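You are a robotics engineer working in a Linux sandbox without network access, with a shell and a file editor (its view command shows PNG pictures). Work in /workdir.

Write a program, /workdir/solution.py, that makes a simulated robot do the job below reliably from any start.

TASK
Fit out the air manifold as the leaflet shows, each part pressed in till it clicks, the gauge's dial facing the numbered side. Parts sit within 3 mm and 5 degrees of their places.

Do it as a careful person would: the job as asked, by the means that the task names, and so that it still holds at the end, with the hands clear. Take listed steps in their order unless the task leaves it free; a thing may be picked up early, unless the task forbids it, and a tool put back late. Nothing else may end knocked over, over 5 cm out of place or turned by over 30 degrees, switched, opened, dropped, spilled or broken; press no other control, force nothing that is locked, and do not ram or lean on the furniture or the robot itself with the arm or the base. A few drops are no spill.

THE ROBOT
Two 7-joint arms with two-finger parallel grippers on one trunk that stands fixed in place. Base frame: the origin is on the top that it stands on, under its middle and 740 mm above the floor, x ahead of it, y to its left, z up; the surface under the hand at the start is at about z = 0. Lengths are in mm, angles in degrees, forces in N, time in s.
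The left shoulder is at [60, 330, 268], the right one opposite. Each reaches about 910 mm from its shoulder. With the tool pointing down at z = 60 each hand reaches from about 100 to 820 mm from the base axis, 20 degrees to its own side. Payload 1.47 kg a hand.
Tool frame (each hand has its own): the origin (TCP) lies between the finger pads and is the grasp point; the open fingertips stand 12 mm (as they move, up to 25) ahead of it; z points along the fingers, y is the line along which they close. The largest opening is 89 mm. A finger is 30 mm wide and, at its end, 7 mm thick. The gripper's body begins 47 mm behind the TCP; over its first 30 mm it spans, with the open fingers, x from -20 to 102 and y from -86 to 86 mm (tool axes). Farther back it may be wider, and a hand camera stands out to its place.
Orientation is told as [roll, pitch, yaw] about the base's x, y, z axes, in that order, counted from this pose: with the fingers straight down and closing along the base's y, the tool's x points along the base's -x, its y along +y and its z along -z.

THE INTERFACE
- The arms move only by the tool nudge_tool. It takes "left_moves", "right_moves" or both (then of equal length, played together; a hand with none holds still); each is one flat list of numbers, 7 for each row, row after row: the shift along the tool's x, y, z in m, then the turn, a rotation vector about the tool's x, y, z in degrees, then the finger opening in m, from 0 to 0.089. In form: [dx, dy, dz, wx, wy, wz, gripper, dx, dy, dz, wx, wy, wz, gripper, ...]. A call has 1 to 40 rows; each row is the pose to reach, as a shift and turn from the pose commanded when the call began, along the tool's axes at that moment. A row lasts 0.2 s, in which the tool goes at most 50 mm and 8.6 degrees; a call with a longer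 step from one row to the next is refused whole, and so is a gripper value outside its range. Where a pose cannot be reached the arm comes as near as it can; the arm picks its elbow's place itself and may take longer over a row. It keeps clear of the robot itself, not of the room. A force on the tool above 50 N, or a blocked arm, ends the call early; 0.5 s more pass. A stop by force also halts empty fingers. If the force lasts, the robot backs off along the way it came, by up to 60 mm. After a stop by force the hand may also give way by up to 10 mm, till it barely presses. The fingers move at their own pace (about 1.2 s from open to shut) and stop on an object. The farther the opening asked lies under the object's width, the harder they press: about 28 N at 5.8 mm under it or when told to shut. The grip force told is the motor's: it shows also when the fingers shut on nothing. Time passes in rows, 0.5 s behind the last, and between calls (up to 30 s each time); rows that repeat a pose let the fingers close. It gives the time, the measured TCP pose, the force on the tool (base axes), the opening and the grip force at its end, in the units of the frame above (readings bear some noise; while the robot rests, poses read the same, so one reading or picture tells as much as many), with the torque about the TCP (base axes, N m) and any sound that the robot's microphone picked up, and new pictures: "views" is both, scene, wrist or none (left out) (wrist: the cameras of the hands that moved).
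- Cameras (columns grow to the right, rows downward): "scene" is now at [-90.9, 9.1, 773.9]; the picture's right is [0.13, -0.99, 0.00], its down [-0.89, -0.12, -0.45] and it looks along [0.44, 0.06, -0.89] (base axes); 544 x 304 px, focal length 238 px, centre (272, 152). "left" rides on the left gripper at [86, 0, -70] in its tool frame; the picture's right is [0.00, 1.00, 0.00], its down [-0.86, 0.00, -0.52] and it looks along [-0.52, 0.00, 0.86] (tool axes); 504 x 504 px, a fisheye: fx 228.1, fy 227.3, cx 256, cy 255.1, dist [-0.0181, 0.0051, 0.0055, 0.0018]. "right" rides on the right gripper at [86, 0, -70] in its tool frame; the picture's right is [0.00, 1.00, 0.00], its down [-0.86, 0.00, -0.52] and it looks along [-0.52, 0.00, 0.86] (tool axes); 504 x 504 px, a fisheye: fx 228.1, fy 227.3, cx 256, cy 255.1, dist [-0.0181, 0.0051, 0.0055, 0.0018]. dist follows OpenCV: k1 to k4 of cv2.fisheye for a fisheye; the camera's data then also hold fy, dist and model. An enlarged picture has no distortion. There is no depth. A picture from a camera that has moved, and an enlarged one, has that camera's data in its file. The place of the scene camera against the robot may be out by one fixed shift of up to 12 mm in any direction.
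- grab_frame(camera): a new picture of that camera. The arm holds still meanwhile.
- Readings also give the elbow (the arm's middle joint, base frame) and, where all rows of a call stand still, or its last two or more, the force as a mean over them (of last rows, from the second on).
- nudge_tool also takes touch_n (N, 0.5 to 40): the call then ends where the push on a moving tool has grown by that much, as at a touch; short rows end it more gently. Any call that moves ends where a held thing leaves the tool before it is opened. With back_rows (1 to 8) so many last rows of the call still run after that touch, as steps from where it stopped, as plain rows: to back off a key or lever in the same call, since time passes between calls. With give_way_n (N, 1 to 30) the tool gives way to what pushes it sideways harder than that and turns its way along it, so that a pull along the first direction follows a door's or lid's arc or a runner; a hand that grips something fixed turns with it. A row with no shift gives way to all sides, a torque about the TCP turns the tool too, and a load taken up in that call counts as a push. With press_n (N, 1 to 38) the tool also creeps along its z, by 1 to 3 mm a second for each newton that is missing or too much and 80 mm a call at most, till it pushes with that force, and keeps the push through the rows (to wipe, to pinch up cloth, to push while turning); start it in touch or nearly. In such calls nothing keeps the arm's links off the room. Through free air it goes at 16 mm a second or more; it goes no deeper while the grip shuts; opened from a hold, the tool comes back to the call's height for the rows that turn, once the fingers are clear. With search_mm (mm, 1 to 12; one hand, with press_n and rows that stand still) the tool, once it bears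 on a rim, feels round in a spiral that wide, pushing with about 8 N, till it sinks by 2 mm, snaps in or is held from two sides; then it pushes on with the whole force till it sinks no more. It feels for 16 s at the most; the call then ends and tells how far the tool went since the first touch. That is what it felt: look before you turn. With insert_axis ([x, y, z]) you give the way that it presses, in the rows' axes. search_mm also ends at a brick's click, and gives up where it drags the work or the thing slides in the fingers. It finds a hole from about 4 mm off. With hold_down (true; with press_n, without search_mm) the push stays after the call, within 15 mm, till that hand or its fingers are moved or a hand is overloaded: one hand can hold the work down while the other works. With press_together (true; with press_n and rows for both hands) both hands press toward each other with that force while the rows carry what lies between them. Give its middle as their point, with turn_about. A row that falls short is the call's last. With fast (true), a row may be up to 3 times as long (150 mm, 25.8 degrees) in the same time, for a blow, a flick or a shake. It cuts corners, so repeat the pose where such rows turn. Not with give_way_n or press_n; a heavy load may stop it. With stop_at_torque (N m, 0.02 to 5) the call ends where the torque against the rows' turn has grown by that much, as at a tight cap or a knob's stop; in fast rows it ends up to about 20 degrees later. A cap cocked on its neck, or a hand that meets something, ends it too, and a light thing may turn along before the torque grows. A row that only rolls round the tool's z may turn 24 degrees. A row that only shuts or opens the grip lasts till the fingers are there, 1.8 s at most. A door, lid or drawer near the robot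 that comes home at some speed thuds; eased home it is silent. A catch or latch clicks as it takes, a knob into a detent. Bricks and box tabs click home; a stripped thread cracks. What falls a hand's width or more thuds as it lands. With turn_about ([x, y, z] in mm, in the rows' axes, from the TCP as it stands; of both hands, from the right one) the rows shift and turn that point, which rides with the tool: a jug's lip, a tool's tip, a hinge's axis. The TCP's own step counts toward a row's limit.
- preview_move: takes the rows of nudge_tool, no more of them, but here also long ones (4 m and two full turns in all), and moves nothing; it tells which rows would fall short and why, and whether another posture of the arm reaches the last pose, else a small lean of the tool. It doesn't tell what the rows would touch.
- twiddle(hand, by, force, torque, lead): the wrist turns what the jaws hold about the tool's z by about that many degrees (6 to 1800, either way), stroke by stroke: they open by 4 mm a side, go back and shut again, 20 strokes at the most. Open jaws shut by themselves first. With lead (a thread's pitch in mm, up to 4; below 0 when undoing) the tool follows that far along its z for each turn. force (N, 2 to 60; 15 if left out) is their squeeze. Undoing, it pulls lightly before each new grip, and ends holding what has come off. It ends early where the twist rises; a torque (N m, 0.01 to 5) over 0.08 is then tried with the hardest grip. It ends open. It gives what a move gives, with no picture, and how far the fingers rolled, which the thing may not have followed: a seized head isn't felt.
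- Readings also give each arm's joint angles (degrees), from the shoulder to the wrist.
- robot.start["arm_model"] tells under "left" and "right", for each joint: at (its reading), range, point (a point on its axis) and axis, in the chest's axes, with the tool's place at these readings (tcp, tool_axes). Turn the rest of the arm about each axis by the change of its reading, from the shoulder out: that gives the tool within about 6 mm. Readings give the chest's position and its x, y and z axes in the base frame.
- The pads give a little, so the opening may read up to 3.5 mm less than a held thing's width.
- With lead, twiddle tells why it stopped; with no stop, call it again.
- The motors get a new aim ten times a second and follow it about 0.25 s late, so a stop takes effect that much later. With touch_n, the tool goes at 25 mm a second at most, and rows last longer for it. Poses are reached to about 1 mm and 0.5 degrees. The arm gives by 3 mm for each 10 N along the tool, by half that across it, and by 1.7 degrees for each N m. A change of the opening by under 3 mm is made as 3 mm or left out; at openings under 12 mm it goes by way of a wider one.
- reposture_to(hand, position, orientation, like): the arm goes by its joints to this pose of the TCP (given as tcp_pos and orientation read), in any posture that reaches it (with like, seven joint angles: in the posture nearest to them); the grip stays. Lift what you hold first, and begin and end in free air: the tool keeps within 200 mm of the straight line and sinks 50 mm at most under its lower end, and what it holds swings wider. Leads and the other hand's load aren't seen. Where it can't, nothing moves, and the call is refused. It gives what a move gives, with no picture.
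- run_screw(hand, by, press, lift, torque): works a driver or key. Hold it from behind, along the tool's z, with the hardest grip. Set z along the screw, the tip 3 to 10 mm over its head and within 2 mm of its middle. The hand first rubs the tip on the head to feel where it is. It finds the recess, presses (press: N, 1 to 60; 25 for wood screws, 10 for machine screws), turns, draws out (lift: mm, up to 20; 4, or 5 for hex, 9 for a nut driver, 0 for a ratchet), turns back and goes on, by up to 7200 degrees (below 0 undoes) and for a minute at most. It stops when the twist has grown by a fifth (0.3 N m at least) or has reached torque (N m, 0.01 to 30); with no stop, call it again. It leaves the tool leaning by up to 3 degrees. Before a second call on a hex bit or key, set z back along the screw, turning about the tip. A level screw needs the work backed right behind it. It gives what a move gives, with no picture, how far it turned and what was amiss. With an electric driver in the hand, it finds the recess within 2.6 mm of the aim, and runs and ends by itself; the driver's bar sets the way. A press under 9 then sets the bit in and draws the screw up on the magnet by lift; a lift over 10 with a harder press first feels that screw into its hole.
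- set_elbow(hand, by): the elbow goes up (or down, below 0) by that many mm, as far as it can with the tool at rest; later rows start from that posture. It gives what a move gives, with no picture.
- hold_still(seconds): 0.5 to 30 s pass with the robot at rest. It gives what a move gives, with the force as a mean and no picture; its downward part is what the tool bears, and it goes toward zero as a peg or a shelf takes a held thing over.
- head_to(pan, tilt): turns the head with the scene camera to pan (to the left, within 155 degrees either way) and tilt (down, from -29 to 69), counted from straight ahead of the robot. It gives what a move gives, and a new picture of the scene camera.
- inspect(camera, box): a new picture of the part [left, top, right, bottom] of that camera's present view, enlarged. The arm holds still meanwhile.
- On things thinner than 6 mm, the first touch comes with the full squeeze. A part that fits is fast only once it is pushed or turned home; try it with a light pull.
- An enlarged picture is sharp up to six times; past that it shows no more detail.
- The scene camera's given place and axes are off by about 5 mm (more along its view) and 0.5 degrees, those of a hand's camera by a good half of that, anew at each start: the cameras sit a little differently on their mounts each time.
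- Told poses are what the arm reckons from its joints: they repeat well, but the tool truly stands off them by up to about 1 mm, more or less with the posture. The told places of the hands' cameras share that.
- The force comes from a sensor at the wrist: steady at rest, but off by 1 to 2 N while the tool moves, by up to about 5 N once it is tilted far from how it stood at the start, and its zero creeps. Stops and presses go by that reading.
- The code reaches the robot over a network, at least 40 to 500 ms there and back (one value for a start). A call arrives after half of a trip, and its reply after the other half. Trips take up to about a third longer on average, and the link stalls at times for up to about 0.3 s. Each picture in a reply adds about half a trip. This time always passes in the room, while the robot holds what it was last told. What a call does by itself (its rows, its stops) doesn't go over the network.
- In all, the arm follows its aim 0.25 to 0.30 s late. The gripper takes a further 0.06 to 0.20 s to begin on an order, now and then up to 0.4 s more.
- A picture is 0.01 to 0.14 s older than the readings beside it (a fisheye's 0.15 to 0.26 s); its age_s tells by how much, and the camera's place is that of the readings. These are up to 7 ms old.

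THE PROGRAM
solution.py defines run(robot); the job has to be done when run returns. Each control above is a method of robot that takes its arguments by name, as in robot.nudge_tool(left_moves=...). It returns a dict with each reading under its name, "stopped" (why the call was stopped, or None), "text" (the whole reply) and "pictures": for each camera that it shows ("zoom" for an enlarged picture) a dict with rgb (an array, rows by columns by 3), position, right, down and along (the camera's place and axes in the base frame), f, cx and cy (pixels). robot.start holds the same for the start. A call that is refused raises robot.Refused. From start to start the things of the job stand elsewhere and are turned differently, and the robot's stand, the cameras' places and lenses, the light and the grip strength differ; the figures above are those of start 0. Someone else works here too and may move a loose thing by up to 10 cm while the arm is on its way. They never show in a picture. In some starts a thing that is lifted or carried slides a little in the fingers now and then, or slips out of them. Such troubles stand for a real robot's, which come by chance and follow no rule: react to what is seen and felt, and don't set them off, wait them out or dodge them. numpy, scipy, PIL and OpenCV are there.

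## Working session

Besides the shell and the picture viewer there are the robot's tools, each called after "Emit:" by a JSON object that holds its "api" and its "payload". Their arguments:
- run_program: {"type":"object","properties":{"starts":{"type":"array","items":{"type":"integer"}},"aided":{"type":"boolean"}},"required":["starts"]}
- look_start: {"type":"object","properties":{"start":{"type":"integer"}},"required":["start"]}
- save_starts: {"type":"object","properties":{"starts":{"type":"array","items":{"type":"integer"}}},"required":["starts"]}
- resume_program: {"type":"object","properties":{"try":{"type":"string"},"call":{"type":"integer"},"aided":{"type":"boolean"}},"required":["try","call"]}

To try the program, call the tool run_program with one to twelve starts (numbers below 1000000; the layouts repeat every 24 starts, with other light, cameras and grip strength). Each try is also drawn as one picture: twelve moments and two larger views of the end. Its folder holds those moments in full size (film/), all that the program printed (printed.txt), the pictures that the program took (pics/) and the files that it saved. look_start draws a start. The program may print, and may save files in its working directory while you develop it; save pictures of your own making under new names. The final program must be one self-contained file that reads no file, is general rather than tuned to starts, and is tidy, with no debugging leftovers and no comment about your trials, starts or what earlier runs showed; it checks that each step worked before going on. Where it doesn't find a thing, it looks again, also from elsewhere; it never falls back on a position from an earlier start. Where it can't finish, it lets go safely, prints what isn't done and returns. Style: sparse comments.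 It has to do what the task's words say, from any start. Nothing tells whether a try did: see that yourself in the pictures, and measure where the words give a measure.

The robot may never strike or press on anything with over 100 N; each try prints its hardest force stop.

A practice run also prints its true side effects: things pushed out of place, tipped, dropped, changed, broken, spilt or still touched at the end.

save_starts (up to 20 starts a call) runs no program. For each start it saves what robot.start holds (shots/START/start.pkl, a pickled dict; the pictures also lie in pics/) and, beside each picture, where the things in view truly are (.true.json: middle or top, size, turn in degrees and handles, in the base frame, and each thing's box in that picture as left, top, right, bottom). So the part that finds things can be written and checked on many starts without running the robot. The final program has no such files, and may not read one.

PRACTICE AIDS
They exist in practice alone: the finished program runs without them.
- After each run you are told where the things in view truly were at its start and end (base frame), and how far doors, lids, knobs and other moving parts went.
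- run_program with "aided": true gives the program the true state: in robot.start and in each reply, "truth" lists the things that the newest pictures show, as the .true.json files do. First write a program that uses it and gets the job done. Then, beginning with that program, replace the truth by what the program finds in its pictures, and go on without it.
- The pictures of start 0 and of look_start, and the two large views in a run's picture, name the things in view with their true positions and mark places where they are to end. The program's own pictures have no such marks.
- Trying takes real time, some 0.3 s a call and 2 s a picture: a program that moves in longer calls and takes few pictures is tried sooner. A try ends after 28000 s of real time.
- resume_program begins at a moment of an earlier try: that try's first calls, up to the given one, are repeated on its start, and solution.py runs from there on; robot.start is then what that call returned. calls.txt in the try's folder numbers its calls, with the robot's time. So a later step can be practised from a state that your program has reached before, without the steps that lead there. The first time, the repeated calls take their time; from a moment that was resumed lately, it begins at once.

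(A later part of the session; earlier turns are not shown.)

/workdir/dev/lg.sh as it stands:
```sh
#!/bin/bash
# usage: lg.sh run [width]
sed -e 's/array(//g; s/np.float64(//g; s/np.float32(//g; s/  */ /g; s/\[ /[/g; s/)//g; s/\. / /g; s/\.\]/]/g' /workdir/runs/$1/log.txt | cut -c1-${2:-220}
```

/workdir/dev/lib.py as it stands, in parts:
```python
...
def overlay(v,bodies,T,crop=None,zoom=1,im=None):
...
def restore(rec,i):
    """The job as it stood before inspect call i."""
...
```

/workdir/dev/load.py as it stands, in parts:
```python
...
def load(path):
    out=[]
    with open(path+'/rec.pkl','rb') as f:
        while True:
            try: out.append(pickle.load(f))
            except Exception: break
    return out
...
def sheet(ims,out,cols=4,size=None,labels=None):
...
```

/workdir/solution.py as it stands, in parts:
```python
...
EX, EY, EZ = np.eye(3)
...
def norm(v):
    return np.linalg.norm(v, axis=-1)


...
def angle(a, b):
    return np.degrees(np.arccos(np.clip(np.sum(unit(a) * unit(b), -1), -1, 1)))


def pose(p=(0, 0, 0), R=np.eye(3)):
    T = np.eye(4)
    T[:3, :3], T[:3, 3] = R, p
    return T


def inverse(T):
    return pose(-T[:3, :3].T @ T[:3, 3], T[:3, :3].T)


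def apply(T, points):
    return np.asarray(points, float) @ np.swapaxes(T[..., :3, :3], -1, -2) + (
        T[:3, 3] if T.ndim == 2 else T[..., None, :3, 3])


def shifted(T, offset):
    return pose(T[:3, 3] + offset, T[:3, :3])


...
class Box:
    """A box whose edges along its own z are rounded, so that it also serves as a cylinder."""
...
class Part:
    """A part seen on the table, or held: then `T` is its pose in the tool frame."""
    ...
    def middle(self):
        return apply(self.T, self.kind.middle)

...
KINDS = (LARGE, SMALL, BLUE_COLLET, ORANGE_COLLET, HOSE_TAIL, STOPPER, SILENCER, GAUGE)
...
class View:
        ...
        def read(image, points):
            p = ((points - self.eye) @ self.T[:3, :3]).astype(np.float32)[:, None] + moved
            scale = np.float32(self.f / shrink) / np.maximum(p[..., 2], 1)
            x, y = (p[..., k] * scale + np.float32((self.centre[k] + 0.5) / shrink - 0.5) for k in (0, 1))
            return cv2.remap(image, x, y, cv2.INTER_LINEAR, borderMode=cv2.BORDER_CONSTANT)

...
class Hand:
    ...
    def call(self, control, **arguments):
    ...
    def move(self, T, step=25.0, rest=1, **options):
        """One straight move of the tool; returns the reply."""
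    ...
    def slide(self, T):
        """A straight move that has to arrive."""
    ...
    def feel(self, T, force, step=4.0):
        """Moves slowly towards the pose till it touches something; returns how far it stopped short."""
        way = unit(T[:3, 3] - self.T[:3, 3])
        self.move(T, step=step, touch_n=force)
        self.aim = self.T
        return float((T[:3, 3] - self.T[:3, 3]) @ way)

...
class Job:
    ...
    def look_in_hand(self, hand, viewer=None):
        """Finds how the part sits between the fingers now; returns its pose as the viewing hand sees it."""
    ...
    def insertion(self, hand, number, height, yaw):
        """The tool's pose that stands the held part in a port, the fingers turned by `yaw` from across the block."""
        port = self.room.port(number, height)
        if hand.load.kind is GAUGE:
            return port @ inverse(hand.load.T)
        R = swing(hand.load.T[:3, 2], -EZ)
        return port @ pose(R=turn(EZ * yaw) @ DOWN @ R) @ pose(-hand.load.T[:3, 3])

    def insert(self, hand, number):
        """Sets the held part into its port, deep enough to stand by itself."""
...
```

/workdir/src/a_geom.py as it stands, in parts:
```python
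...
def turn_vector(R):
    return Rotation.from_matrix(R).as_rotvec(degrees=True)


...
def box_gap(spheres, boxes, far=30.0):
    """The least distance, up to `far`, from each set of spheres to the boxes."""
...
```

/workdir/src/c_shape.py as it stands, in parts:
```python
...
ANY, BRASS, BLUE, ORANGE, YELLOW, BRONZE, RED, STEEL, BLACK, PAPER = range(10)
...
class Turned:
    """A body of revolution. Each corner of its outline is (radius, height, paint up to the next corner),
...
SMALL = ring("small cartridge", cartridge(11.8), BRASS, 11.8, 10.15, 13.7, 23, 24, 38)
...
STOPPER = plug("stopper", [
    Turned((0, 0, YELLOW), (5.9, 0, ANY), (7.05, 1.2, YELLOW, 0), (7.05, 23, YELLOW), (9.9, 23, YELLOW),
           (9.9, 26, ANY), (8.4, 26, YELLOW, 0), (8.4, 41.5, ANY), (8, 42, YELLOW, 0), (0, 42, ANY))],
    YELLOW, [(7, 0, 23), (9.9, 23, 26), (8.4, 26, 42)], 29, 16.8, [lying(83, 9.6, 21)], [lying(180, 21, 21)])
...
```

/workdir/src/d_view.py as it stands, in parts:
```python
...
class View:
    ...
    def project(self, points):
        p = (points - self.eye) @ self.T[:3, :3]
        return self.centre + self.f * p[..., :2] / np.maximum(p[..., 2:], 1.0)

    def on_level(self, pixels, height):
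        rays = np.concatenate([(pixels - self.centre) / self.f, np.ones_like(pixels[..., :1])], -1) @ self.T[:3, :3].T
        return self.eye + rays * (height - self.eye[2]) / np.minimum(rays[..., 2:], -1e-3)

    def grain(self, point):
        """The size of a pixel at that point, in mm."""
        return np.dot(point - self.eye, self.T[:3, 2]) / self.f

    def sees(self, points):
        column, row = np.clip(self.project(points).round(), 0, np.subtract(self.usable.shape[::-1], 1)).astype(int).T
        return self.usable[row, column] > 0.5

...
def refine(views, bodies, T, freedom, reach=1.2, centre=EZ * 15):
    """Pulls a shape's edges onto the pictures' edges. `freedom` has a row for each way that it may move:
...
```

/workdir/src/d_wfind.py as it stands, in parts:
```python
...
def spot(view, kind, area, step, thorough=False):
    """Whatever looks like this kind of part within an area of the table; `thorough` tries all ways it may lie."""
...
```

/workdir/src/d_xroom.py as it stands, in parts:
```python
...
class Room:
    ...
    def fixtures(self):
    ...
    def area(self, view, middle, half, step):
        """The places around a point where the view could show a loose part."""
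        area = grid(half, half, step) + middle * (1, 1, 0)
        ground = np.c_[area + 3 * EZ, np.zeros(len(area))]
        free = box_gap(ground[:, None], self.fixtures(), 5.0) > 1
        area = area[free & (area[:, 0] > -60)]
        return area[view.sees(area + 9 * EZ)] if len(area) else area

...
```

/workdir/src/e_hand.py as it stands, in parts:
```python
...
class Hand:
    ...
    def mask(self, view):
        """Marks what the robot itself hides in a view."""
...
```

```bash
cd /workdir && cat > dev/res.py <<'E'
"""usage: res.py RUN CALL main.py  -- builds a solution.py that resumes the job as it stood at an inspect call"""
import sys,glob,base64,zlib; sys.path.insert(0,'/workdir/dev')
from load import *
rec=load('runs/'+sys.argv[1]); i=int(sys.argv[2]); assert rec[i][0]=='inspect'
start=dict(rec[0][2]); start.pop('truth',None); start['pictures']={c:{**{k:v for k,v in p.items() if k!='png'},'rgb':np.zeros((504,1,1),'u1')} for c,p in start['pictures'].items()}
blob=base64.b64encode(zlib.compress(pickle.dumps((start,rec[i][3])))).decode()
s=''.join(open(f).read() for f in sorted(glob.glob('src/*.py'))+['dev/rec.py'])
s+=f'''
import base64, zlib
def resumed(robot):
    start, s = pickle.loads(zlib.decompress(base64.b64decode("{blob}")))
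    rec = Rec(robot, start); job = rec.job = Job(rec); unsnap(job, s); return rec, job
'''+open(sys.argv[3]).read()
open('solution.py','w').write(s); compile(s,'s','exec')
E
cat > dev/rec.py <<'E'


import pickle, time, traceback
np.set_printoptions(precision=1, suppress=True, linewidth=200)
LOG = open("log.txt", "w")
def log(*a): print(*a, file=LOG, flush=True)
def snap(job):
    r = job.room; P = lambda p: p and (p.kind.name, p.T, p.score, p.use)
    return dict(block=r.block, middle=r.middle, fitted=[(k.name, n) for k, n in r.fitted], loose=[P(p) for p in r.loose],
                cards=[(b.T, b.half) for b in r.cards], clutter=cv2.imencode(".png", r.clutter.astype("u1"))[1],
                first=None if getattr(r, "first_clutter", None) is None else cv2.imencode(".png", r.first_clutter.astype("u1"))[1],
                busy=job.busy and job.busy.name, rounds=job.rounds,
                hands={h.name: dict(correction=h.correction, tint=h.tint, T=h.T, q=h.q, width=h.width, aim=h.aim, opening=h.opening, load=P(h.load), refuge=h.refuge) for h in job.hands})
def unsnap(job, s):
    r = job.room; KN = {k.name: k for k in KINDS}
    def P(p):
        if p:
            part = Part(KN[p[0]], p[1], p[2]); part.use = p[3] if len(p) > 3 else "head"; return part
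    r.block, r.middle = s["block"], s["middle"]; r.fitted = [(KN[k], n) for k, n in s["fitted"]]; r.loose = [P(p) for p in s["loose"]]
    r.cards = [Box(*c) for c in s["cards"]]; r.clutter = cv2.imdecode(s["clutter"], -1) > 0
    r.first_clutter = r.clutter.copy() if s.get("first") is None else cv2.imdecode(s["first"], -1) > 0
    job.rounds = s.get("rounds", 1)
    for h in job.hands:
        h.__dict__.update(s["hands"][h.name]); h.load = P(h.load)
        if h.name == s.get("busy") or h.load and not s.get("busy"): job.busy = h
TRUTH = []
def true(kind, near):
    """True centre minus the estimate, and true tilt (aided runs only)."""
    words = kind.name.split()
    own = [t for t in TRUTH if all(w in t["name"] for w in words)]
    if not own: return ""
    t = min(own, key=lambda t: norm(t["centre"] - near))
    return f"TRUE{np.array(t['centre']) - near} {t['tilt']}"
class Rec:
    def __init__(s, robot, start=None):
        s.r = robot; s.start = start or robot.start; s.Refused = robot.Refused; s.calls = []; s.job = None; s.f = open("rec.pkl", "wb"); s.n = 0
        pickle.dump(("start", {}, s.strip(s.start), ""), s.f); s.last = dict(s.start)
    def strip(s, r):
        r = dict(r); r["pictures"] = {c: {**{k: v for k, v in p.items() if k != "rgb"}, "png": cv2.imencode(".png", p["rgb"], [cv2.IMWRITE_PNG_COMPRESSION, 1])[1]} for c, p in r.get("pictures", {}).items()}
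        return r
    def __getattr__(s, n):
        def f(**k):
            s.n += 1
            tag = snap(s.job) if s.job and n == "inspect" else ""
            try: r = getattr(s.r, n)(**k)
            except s.r.Refused as e:
                log("REFUSED", s.n, n, str(e)[:200]); pickle.dump((n, k, str(e), tag), s.f); s.f.flush(); raise
            pickle.dump((n, k, s.strip(r), tag), s.f); s.f.flush(); s.last.update(r)
            if n == "inspect": TRUTH[:] = r.get("truth") or []
            if n == "reposture_to":
                d = np.array(r[k["hand"] + "_joint angles"]) - k["like"]
                if np.abs(d).max() > 10 and not r.get("stopped"): log("posture off", s.n, d, np.array(k["like"]))
            if r.get("stopped") and "as was asked" not in r["stopped"]: log("STOP", s.n, n, r["stopped"][:150])
            if "out of reach" in r["text"] or "fall short" in r["text"]: log("SHORT", s.n, n, [l[:100] for l in r["text"].split("\n") if "reach" in l or "short" in l])
            for l in r["text"].split("\n"):
                if l.startswith("heard") and "snap" not in l: log("SOUND", s.n, l[:100])
            return r
        return f
E
cat > dev/t_ins.py <<'E'
def run(robot):
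    rec,job=resumed(robot); hand=job.busy; number=NUMBER; kind=hand.load.kind
    try:
        job.look_in_hand(hand); log(true(kind,apply(hand.T,hand.load.middle())))
        yaw=min((0,180),key=lambda y:angle(job.insertion(hand,number,50,y)[:3,0],hand.T[:3,0]))
        home=hand.T; depth=kind.mouth-kind.seat-2.5
        T=job.insertion(hand,number,kind.mouth,yaw)@pose((0,5,0)); hand.slide(shifted(T,10*EZ))
        for f in (3,3,5):
            log('touch',f,round(hand.feel(shifted(T,-5*EZ),f,2)-5,2),hand.force); hand.slide(shifted(T,6*EZ))
        def stand(n=6,**k):
            r=hand.call("nudge_tool",**{hand.name+"_moves":[0,0,0,0,0,0,hand.opening/1000]*n},insert_axis=(-hand.T[2,:3]).tolist(),**k); hand.aim=hand.T
            return r
        for name,k in STRAT:
          for aside in ((0,0),(1.5,0),(-1.5,0),(0,1.5),(0,-1.5)):
            target=job.insertion(hand,number,kind.mouth,yaw)@pose((*aside,0))
            hand.slide(shifted(target,8*EZ)); hand.feel(shifted(target,2*EZ),4,2)
            sunk=depth-hand.feel(shifted(target,-depth*EZ),4,2); c=job.insertion(hand,number,kind.mouth,yaw)
            log(name,aside,'sunk',round(sunk,1),apply(inverse(c),hand.T[:3,3]),hand.force@c[:3,:3],np.array(rec.last[hand.name+'_moment'])@c[:3,:3]*1000)
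            if sunk<depth-1.5:
                r=stand(**k)
                log('     ->',apply(inverse(c),hand.T[:3,3]),hand.force@c[:3,:3],np.array(rec.last[hand.name+'_moment'])@c[:3,:3]*1000,[l[:100] for l in r['text'].split('\n') if not l.startswith(('left','right','time','chest','head '))])
            hand.move(shifted(hand.T,22*EZ),step=8); hand.aim=hand.T
            if sunk<depth-1.5:
                hand.slide(home); job.look_in_hand(hand); log(true(kind,apply(hand.T,hand.load.middle())))
    except Exception: log(traceback.format_exc())
NUMBER=1
STRAT=[('p5',dict(press_n=5,give_way_n=1)),('p6',dict(press_n=6)),('search',dict(press_n=8,search_mm=3))]
E
python3 dev/res.py 020_start8 82 dev/t_ins.py
```

```text
(no output)
```

Emit:
{"api": "resume_program", "payload": {"try": "020_start8", "call": 82, "aided": true}}

```text
start 8: the program ran to its end; ended at 383 s after 107 calls; force stops 0; side effects: manifold cartridge3 is still touched; picture: runs/021_start8/film.png
truly, at the start (base frame, mm): red manifold block middle [316.0, 81.0, 19.0], turned -91.0 degrees; large brass cartridge middle [162.0, 8.0, 12.0], turned -18.0 degrees; blue release collet middle [124.0, -69.0, 9.0], turned 161.0 degrees; large brass cartridge middle [86.0, 162.0, 12.0], turned -127.0 degrees; blue release collet middle [152.0, 184.0, 9.0], turned 108.0 degrees; small brass cartridge middle [436.0, 286.0, 12.0], turned 16.0 degrees; orange release collet middle [117.0, 73.0, 9.0], turned 107.0 degrees; large brass cartridge middle [414.0, 27.0, 12.0], turned -153.0 degrees; blue release collet middle [425.0, -48.0, 9.0], turned 115.0 degrees; small brass cartridge middle [155.0, 124.0, 12.0], turned -168.0 degrees; orange release collet middle [435.0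, -151.0, 9.0], turned -79.0 degrees; push-in hose tail middle [143.0, -240.0, 9.0], turned 156.0 degrees; push-in hose tail middle [266.0, -218.0, 9.0], turned 79.0 degrees; yellow blanking stopper middle [411.0, 141.0, 10.0], turned -121.0 degrees; sintered bronze silencer middle [148.0, 252.0, 8.0], turned 18.0 degrees; black pressure gauge middle [166.0, -102.0, 10.0], turned 161.0 degrees
truly, at the end (base frame, mm): red manifold block middle [316.0, 80.0, 19.0], turned -91.0 degrees; large brass cartridge middle [162.0, 8.0, 12.0], turned -18.0 degrees; blue release collet middle [124.0, -69.0, 9.0], turned 161.0 degrees; large brass cartridge middle [86.0, 162.0, 12.0], turned -127.0 degrees; blue release collet middle [152.0, 184.0, 9.0], turned 108.0 degrees; small brass cartridge middle [436.0, 286.0, 12.0], turned 16.0 degrees; orange release collet middle [117.0, 73.0, 9.0], turned 107.0 degrees; large brass cartridge middle [318.0, 158.0, 95.0], turned -20.0 degrees; blue release collet middle [425.0, -48.0, 9.0], turned 115.0 degrees; small brass cartridge middle [155.0, 124.0, 12.0], turned -168.0 degrees; orange release collet middle [435.0, -151.0, 9.0], turned -79.0 degrees; push-in hose tail middle [143.0, -240.0, 9.0], turned 156.0 degrees; push-in hose tail middle [266.0, -218.0, 9.0], turned 79.0 degrees; yellow blanking stopper middle [411.0, 141.0, 10.0], turned -121.0 degrees; sintered bronze silencer middle [148.0, 252.0, 8.0], turned 18.0 degrees; black pressure gauge middle [166.0, -102.0, 10.0], turned 161.0 degrees
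```

```bash
cd /workdir && dev/lg.sh 021_start8 200 | sed 's/ 0\.[0-9]* \[[0-9 -]*\]$//'
```

```text
in hand large cartridge [-0.9 1.2 -0.3] [-0.1 0 -0 ]
TRUE[-1 0.2 0.3] 0
touch 3 0.04 [0.2 0.2 0.2]
touch 3 -0.07 [0.1 -0.1 0.1]
touch 5 -0.09 [-0.1 0 0.4]
p5 (0, 0 sunk 8.2 [-0.4 0.2 8.2] [0.4 0.5 0.7] [-50.3 -19.1 -10 ]
 -> [-0.1 0.5 12.8] [-1.8 0.9 -4.7] [-31 -59.5 -29.9] []
in hand large cartridge [0 -0.7 0.6] [-0.1 0.3 -0 ]
TRUE[-0.7 -0.1 0.4] 0
p5 (1.5, 0 sunk 1.3 [1.7 -0.2 1.3] [-0.3 -0.3 -0.1] [-21.1 -59.7 -9.6]
 -> [0.1 -0.4 2.6] [-1.6 -1.4 -2.5] [-50.6 -29.3 -29.7] []
in hand large cartridge [-0 0.2 -0.2] [-0 0.6 0 ]
TRUE[-0.9 0.7 0.7] 1
p5 (-1.5, 0 sunk 3.2 [-0.8 -0.2 3.2] [1.3 -0.5 1.5] [-30.1 10.4 -19.7]
 -> [-0.4 -0.3 13.3] [0.1 -0.3 -2.1] [-41.5 -69.4 -19.1] []
in hand large cartridge [-0.1 0 -0.3] [0.1 0.7 0 ]
TRUE[-0.5 0 0.4] 2
p5 (0, 1.5 sunk 0.2 [0.8 1.7 0.2] [0.2 -0.3 -0 ] [-11.3 -59.8 -9.5]
 -> [1 2 0.2] [-0.4 0.6 -4.7] [-60.7 -29 -8.4] []
in hand large cartridge [0 0.4 -0.3] [-0.1 -0.1 0 ]
TRUE[-0.3 0.6 -0.1] 2
p5 (0, -1.5 sunk 1.1 [0.6 -1 1.1] [-0.2 0.8 -0.4] [-101.6 -78.3 -7.2]
 -> [-0.6 -0.4 3.7] [1 2.8 0.4] [-130.4 2.2 -16.9] []
in hand large cartridge [0.3 -0 0.2] [0.1 0.2 -0 ]
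TRUE[-0.6 0.1 -0.1] 2
p6 (0, 0 sunk 11.3 [0 -0.1 11.3] [0.4 -0.2 0.4] [-21.4 -49.7 -19.3]
p6 (1.5, 0 sunk 1.0 [1.4 -0 1 ] [-0.4 -0.4 -0.2] [-20.7 -9.7 -19.4]
 -> [1.4 -0 1 ] [-2.4 -0.8 -4.2] [18.2 -70.4 -20.3] []
in hand large cartridge [-0.3 -0.2 0.1] [0 0.1 -0 ]
TRUE[-0.7 0 0.4] 2
p6 (-1.5, 0 sunk 7.8 [-0.9 -0.3 7.8] [1.3 0.4 1 ] [-30.9 -19.5 -19.1]
 -> [-0.3 -0.2 12.9] [-0.5 -0.8 -5.8] [9.5 -10.2 -10.2] []
in hand large cartridge [0.2 0.1 0.1] [0 1.3 0 ]
TRUE[-0.5 0.5 0.3] 4
p6 (0, 1.5 sunk 0.3 [0.3 2 0.3] [-0 0.1 -0.2] [-20.6 20.3 -19 ]
 -> [0.7 1.7 0.4] [0.1 0.7 -4.4] [-100.2 11.7 -4.9] []
in hand large cartridge [-0 -0.1 0.1] [-0.1 -0 0.1]
TRUE[-0.5 0.6 -0 ] 3
p6 (0, -1.5 sunk 2.0 [0.2 -1 2 ] [0 0.6 0.1] [7.6 -80.3 -20 ]
 -> [0.2 -1 2 ] [-3 0.8 -5.6] [26.7 -100.7 -30.9] []
in hand large cartridge [0.3 0.2 0 ] [0 -0 0]
TRUE[-1.1 0.2 0.3] 3
search (0, 0 sunk 11.1 [0.4 -0.6 11.1] [0.4 0.2 0.7] [17.8 -70.4 -20.6]
search (1.5, 0 sunk 1.2 [0.7 0.7 1.3] [-0.4 0.1 0.2] [28.8 -40.6 -11.3]
STOP 83 nudge_tool stopped in row 6 (right hand: it sank and bears again, or is held from two sides; the commanded pose is now the measured one
 -> [-0.1 -0.4 13.4] [-0.3 0.4 -0.8] [59.1 -21.1 -12.9] ['the right tool went since the first touch: [-0.9, -1.7, -12.0]', 'stopped in row 6 (right hand: it sank and bears again, or is held from two s
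in hand large cartridge [-0.3 -0.3 -0.2] [0.1 -0.5 0 ]
TRUE[-0.6 -0.1 -0 ] 3
search (-1.5, 0 sunk 9.5 [-0.4 -0.3 9.5] [1.6 -0.4 1.5] [48.2 -50.9 -21.8]
STOP 90 nudge_tool stopped in row 6 (right hand: it sank and bears again, or is held from two sides; the commanded pose is now the measured one
 -> [-1.2 -0.3 12.8] [0.1 0.5 -0.5] [67.6 -111.2 -12.4] ['the right tool went since the first touch: [0.1, -1.3, 0.2]', 'stopped in row 6 (right hand: it sank and bears again, or is held from two side
in hand large cartridge [0 0.1 0.1] [-0 0.1 0 ]
TRUE[-0.7 0.3 0.2] 3
search (0, 1.5 sunk 0.4 [-0.1 1.8 0.4] [0.1 -0 -0 ] [-21.8 -79.7 -8.7]
STOP 97 nudge_tool stopped in row 6 (right hand: it sank and bears again, or is held from two sides; the commanded pose is now the measured one
 -> [-0.6 -0.7 13.2] [0.2 0.7 -0.7] [-30.6 -9.5 -8.7] ['the right tool went since the first touch: [-2.7, -1.6, -12.8]', 'stopped in row 6 (right hand: it sank and bears again, or is held from two sid
in hand large cartridge [-0 -0.3 -0.7] [-0.3 1.6 0 ]
TRUE[-0.6 -0.1 0.3] 4
search (0, -1.5 sunk 1.2 [0.5 -0.8 1.1] [0 0.3 0.4] [16.2 -140.5 -19.8]
STOP 104 nudge_tool stopped in row 6 (right hand: it sank and bears again, or is held from two sides; the commanded pose is now the measured one
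 -> [-0.6 -1 12.5] [0.5 0.7 -0.4] [-51.4 -49.2 -5.9] ['the right tool went since the first touch: [-0.6, -1.7, -11.3]', 'stopped in row 6 (right hand: it sank and bears again, or is held from two side
in hand large cartridge [0.2 1.1 0 ] [0 0.1 -0.1]
TRUE[-1.4 0.7 0.6] 4
```

```bash
cd /workdir && cat dev/tune2.py; cat > /tmp/v.py <<'E'
exec(open('/workdir/dev/lib.py').read())
rec=load('runs/020_start0')
ims=[]
for i in (500,507,550):
    job,hand,v=restore(rec,i)
    ims.append(cv2.resize(np.clip(v.rgb*1.3,0,255).astype('u1'),(660,660),interpolation=cv2.INTER_CUBIC)); print(v.rgb.shape,v.grain(hand.T[:3,3]))
sheet(ims,'/tmp/a.png',3)
E
python3 /tmp/v.py | cut -c1-150
```

```text
exec(open('/workdir/dev/lib.py').read())
# joint fit of rim corrections from in-hand and second looks
D={}
for run in sys.argv[1:]:
    rec=load('runs/'+run)
    for i in range(len(rec)):
        if rec[i][0]=='inspect' and rec[i][3] and rec[i][3]['middle']:
            s=rec[i][3]; h=s['hands'][rec[i][1]['camera']]
            if h['load'] and rec[i-1][0]=='inspect' and h['load'][1][2,2]<-0.99:
                job,hand,v=restore(rec,i); k=hand.load.kind; T=hand.T@hand.load.T
                fr=np.diag([3,3,3,.01,.01,.01]); offs=np.vstack([grid(2,2,1)+z*EZ for z in range(-4,5)])
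                T,q=max((refine([v],k.bodies,P,fr,centre=k.middle) for _,P in search(v,k.bodies,[T],offs,1.0,3)),key=lambda f:f[1])
                T2,q2=refine([v],k.bodies,T,np.diag([3,3,3,5,5,5]),0.4,centre=k.middle)
                D.setdefault(k.name,[]).append((v,T,q,hand.T,turn_vector(T2[:3,:3]@T[:3,:3].T)@hand.T[:3,:3],apply(inverse(hand.T)@T,k.middle)-hand.load.middle()))
out=[]
for name,L in D.items():
    k=KN[name]; B=k.bodies
    print(name,np.array([l[2] for l in L]),'tilt',np.array([l[4][1] for l in L]).round(1),'off',np.mean([l[5] for l in L],0))
    for body in B[:1]:
      rh=np.c_[norm(body.rims[0][:,:2]),body.rims[0][:,2]].round(2); txt=[]
      for r,h in sorted(set(map(tuple,rh)),key=lambda a:a[::-1]):
        A=[];b=[];tot=0;w=0
        for v,T,q,*_ in L:
            F=T@body.T; f=features(B,T,v.eye); loc=apply(inverse(F),f.edges); m=(np.abs(norm(loc[:,:2])-r)<.01)&(np.abs(loc[:,2]-h)<.01)
            if not m.any(): continue
            e=f.edges[m]; g=v.grain(e[0]); px,ac,me=v.nearest_edges(e,f.along[m],0.3/g); u=v.project(e); rad=unit(loc[m]*(1,1,0))@F[:3,:3].T
            A.append(np.c_[((v.project(e+rad)-u)*ac).sum(1),((v.project(e+F[:3,2])-u)*ac).sum(1)]*(me*g)[:,None]); b.append(((px-u)*ac).sum(1)*me*g); tot+=m.sum(); w+=me.sum()
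        if A:
            A=np.vstack(A);b=np.concatenate(b); x=np.linalg.solve(A.T@A+0.5*np.eye(2),A.T@b); txt.append(f'({r},{h})>({r+x[0]:.2f},{h+x[1]:.2f}) m{w/tot:.2f}')
      print('   ','; '.join(txt))
    out+= [overlay(l[0],B,l[1],190,1) for l in L[:1]]
sheet(out,'/tmp/a.png',3,1)
(504, 504, 3) 0.13647453907948037
(504, 504, 3) 0.08228714650755972
(504, 504, 3) 0.10837378354264021
```

View /tmp/a.png

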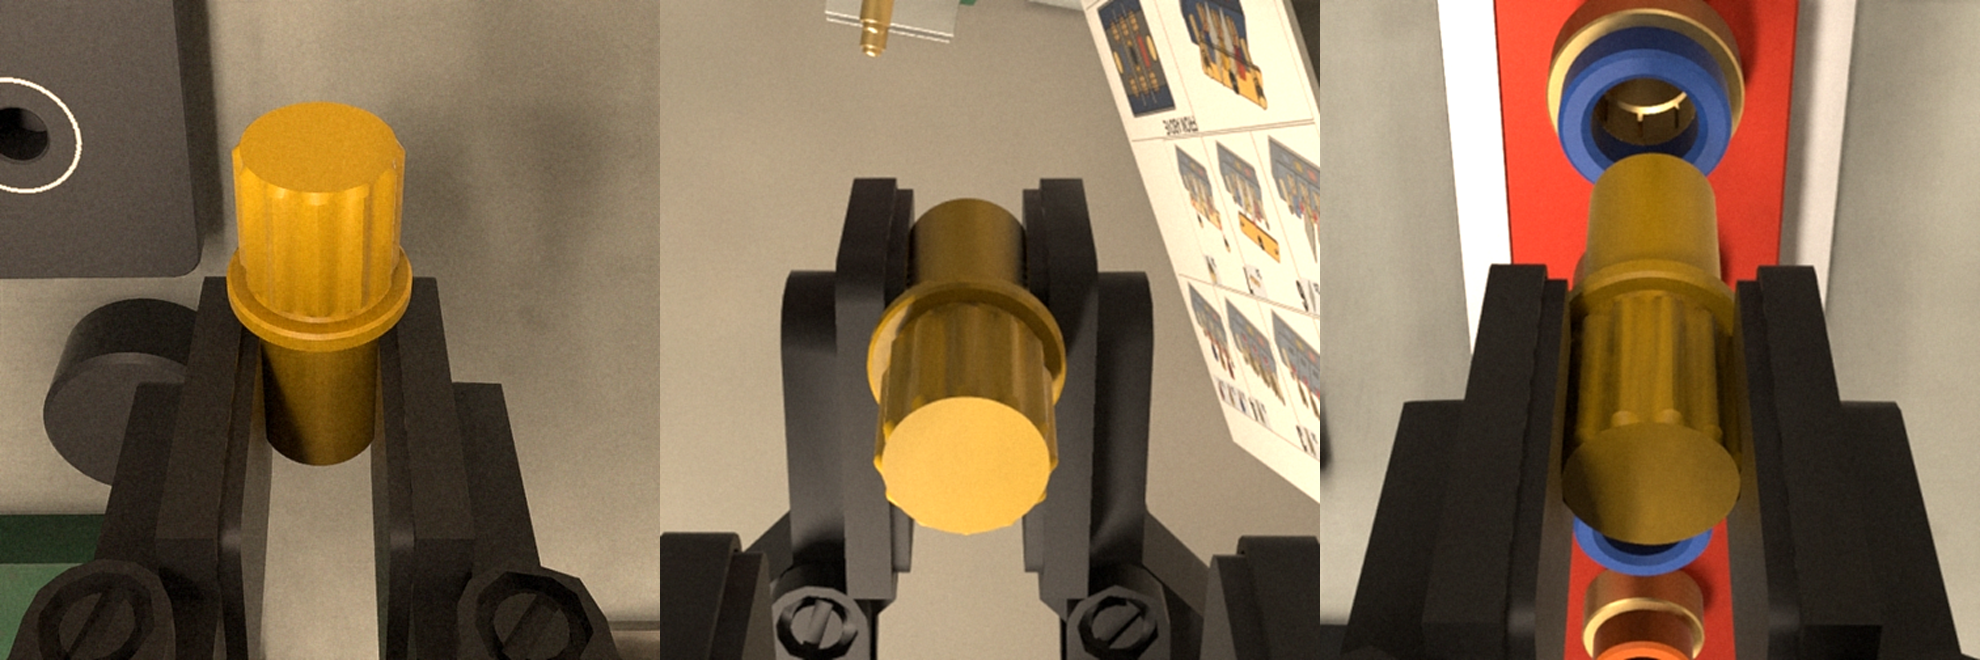

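```bash
cd /workdir && cat > dev/tune3.py <<'E'
exec(open('/workdir/dev/lib.py').read())
from scipy.optimize import minimize
def tune(kind,make,x0,L,step=0.25,rounds=2):
    def ev(x,show=False):
        B=make(*x); sc=[]; out=[]
        for v,T0,Tt in L:
            T,q=refine([v],B,T0,np.diag([2,2,2,1,1,1]),0.7,centre=kind.middle); sc.append(q); out.append(T)
            if show: print(round(q,2),apply(inverse(Tt)@T,kind.middle)-apply(inverse(Tt)@T0,kind.middle),turn_vector(T[:3,:3]@T0[:3,:3].T)@Tt[:3,:3])
        return np.mean(sc),out
    x=np.array(x0,float); best=ev(x)[0]; print(best)
    for st in (step*2,step,step/2):
        for _ in range(rounds):
            ch=False
            for i in range(len(x)):
                for d in (st,-st):
                    y=x.copy(); y[i]+=d; s=ev(y)[0]
                    if s>best+0.001: x,best,ch=y,s,True; break
            if not ch: break
        print(x,best)
    out=ev(x,True)[1]
    sheet([cv2.resize(overlay(l[0],make(*x),T),(400,400),interpolation=cv2.INTER_AREA) for l,T in zip(L,out)],'/tmp/a.png',5)
E
cat > /tmp/v.py <<'E'
exec(open('/workdir/dev/tune3.py').read())
rec=load('runs/020_start0')
def make(top,rib,fl,f0,f1,st,ch):
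    return [Turned((0, 0, YELLOW), (st-ch, 0, ANY), (st, ch, YELLOW, 0), (st, f0, YELLOW), (fl, f0, YELLOW),
           (fl, f1, ANY), (rib, f1, YELLOW, 0), (rib, 41, ANY,0), (top, 42, YELLOW), (0, 42, ANY))]
x0=[7.8,8.3,9.9,23,26,7.1,1.2]
STOPPER.bodies=make(*x0)
L=[]
for i in (500,507,532,538,550,621):
    job,hand,v=restore(rec,i); holder=[h for h in job.hands if h.load][0]
    T=job.look_in_hand(holder,None if holder is hand else hand); L.append((v,T,holder.T))
for i in (491,495):
    if rec[i][0]!='inspect': print([j for j in range(488,500) if rec[j][0]=='inspect']); continue
tune(STOPPER,make,x0,L)
E
time python3 /tmp/v.py | cut -c1-150
```

```text
in hand stopper [-0.16  1.05  0.22] [-0.02  1.43 -0.25] 0.71 [44 37 45 42 48 39 36 30 33]
taker stopper [ 1.11 -0.92 -0.76] [0.02 1.04 0.18] 0.71 [42 32 44 23 46 40 49 29 22]
in hand stopper [0.59 0.7  0.06] [-0.05  1.44 -0.84] 0.72 [44 45 27 47 19 48 45 31 29]
taker stopper [-1.76 -0.93 -2.69] [-0.   -0.35 -0.1 ] 0.54 [27 28 32 29 15 18 18 10 15]
in hand stopper [ 4.04  0.5  -4.05] [ 0.18  1.85 -0.01] 0.66 [31 37 33 31 25 17 31 30 41]
in hand stopper [-3.18  0.09  5.88] [-0.49 -2.1  -0.01] 0.65 [38 28 35 39 40 40 40 36 35]
0.6817122711173723
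[ 7.8  8.3  9.9 23.5 26.   7.1  1.2] 0.6895296382334761
[ 7.8   8.3   9.9  23.25 26.    7.1   1.2 ] 0.6976895864544691
[ 7.8   8.3   9.9  23.25 26.    7.1   1.2 ] 0.6976895864544691
0.78 [ 0.09  0.02 -0.18] [-0.01 -0.04 -0.09]
0.73 [0.23 0.03 0.13] [-0.01 -0.02 -0.05]
0.77 [ 0.03 -0.   -0.05] [-0.01  0.05 -0.1 ]
0.6 [1.29 0.08 0.83] [-0.02  0.18 -0.28]
0.69 [ 0.23 -0.   -0.26] [-0.   -0.09 -0.  ]
0.62 [ 0.07  0.   -0.07] [-0.03  0.16 -0.  ]
real	0m7.630s
user	0m7.709s
sys	0m0.144s
```

View /tmp/a.png

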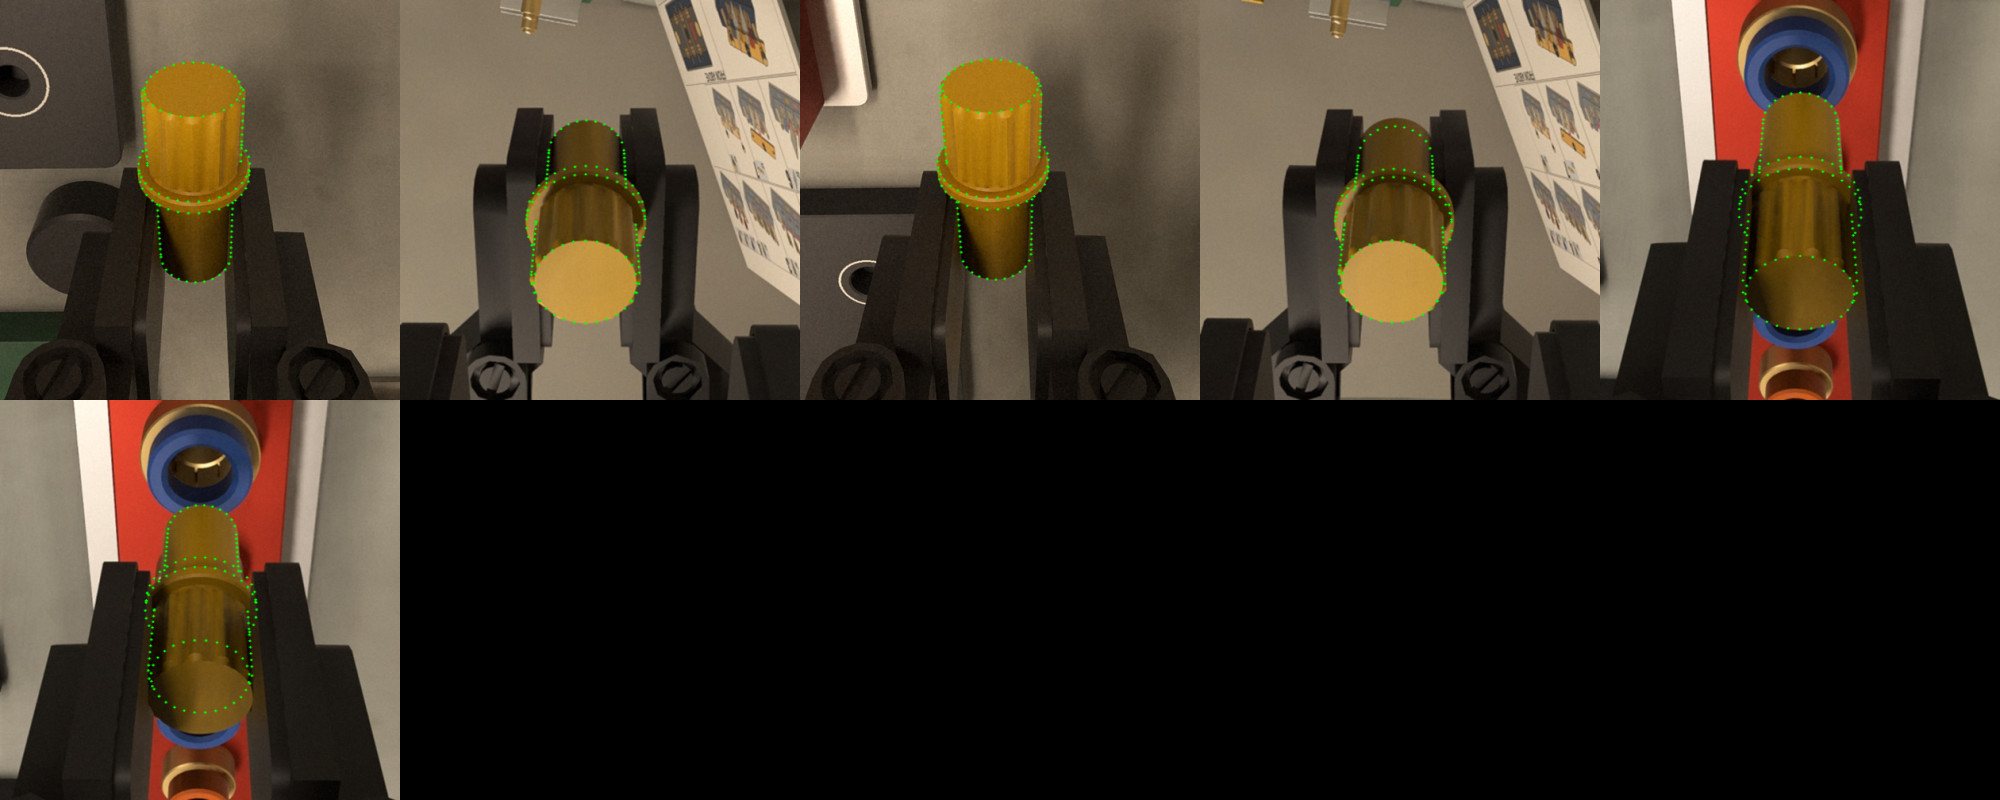

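```bash
cd /workdir && cat > /tmp/v.py <<'E'
exec(open('/workdir/dev/lib.py').read())
rec=load('runs/020_start8')
ims=[]
for i in (248,352,354):
    job,hand,v=restore(rec,i); hand.mask(v)
    p=np.array([470,350,0.]); area=job.room.area(v,p,30,2.0); print(i,len(area),v.project(p+12*EZ),v.sees(np.array([p+9*EZ])),box_gap(np.array([[[470,350,3,0.]]]),job.room.fixtures()),hand.T[:3,3],v.on_level(np.array([[252.,252]]),0))
    if len(area): print([(p.middle(),p.coarse,p.fine) for p in spot(v,SMALL,area,2.0,True)])
    ims.append((v.rgb*(0.5+0.5*v.usable[...,None])).astype('u1'))
sheet(ims,'/tmp/a.png',3)
E
time python3 /tmp/v.py | cut -c1-250
```

```text
248 416 [140.35 518.06] [False] [30.] [437.9 351.5 145.8] [[440.62 282.59   0.  ]]
[(array([470.33, 345.05,  11.62]), 0.5048425197601318, 0.22214847149667544)]
352 928 [219.83 450.19] [ True] [30.] [434.8 272.7 329.6] [[440.18 175.21   0.  ]]
[(array([470.73, 347.2 ,  27.82]), 0.8891928195953369, 0.5392045859545448)]
354 0 [235.55 610.09] [False] [30.] [240.9 241.1 330.5] [[156.89 188.83   0.  ]]
real	0m2.070s
user	0m2.146s
sys	0m0.084s
```

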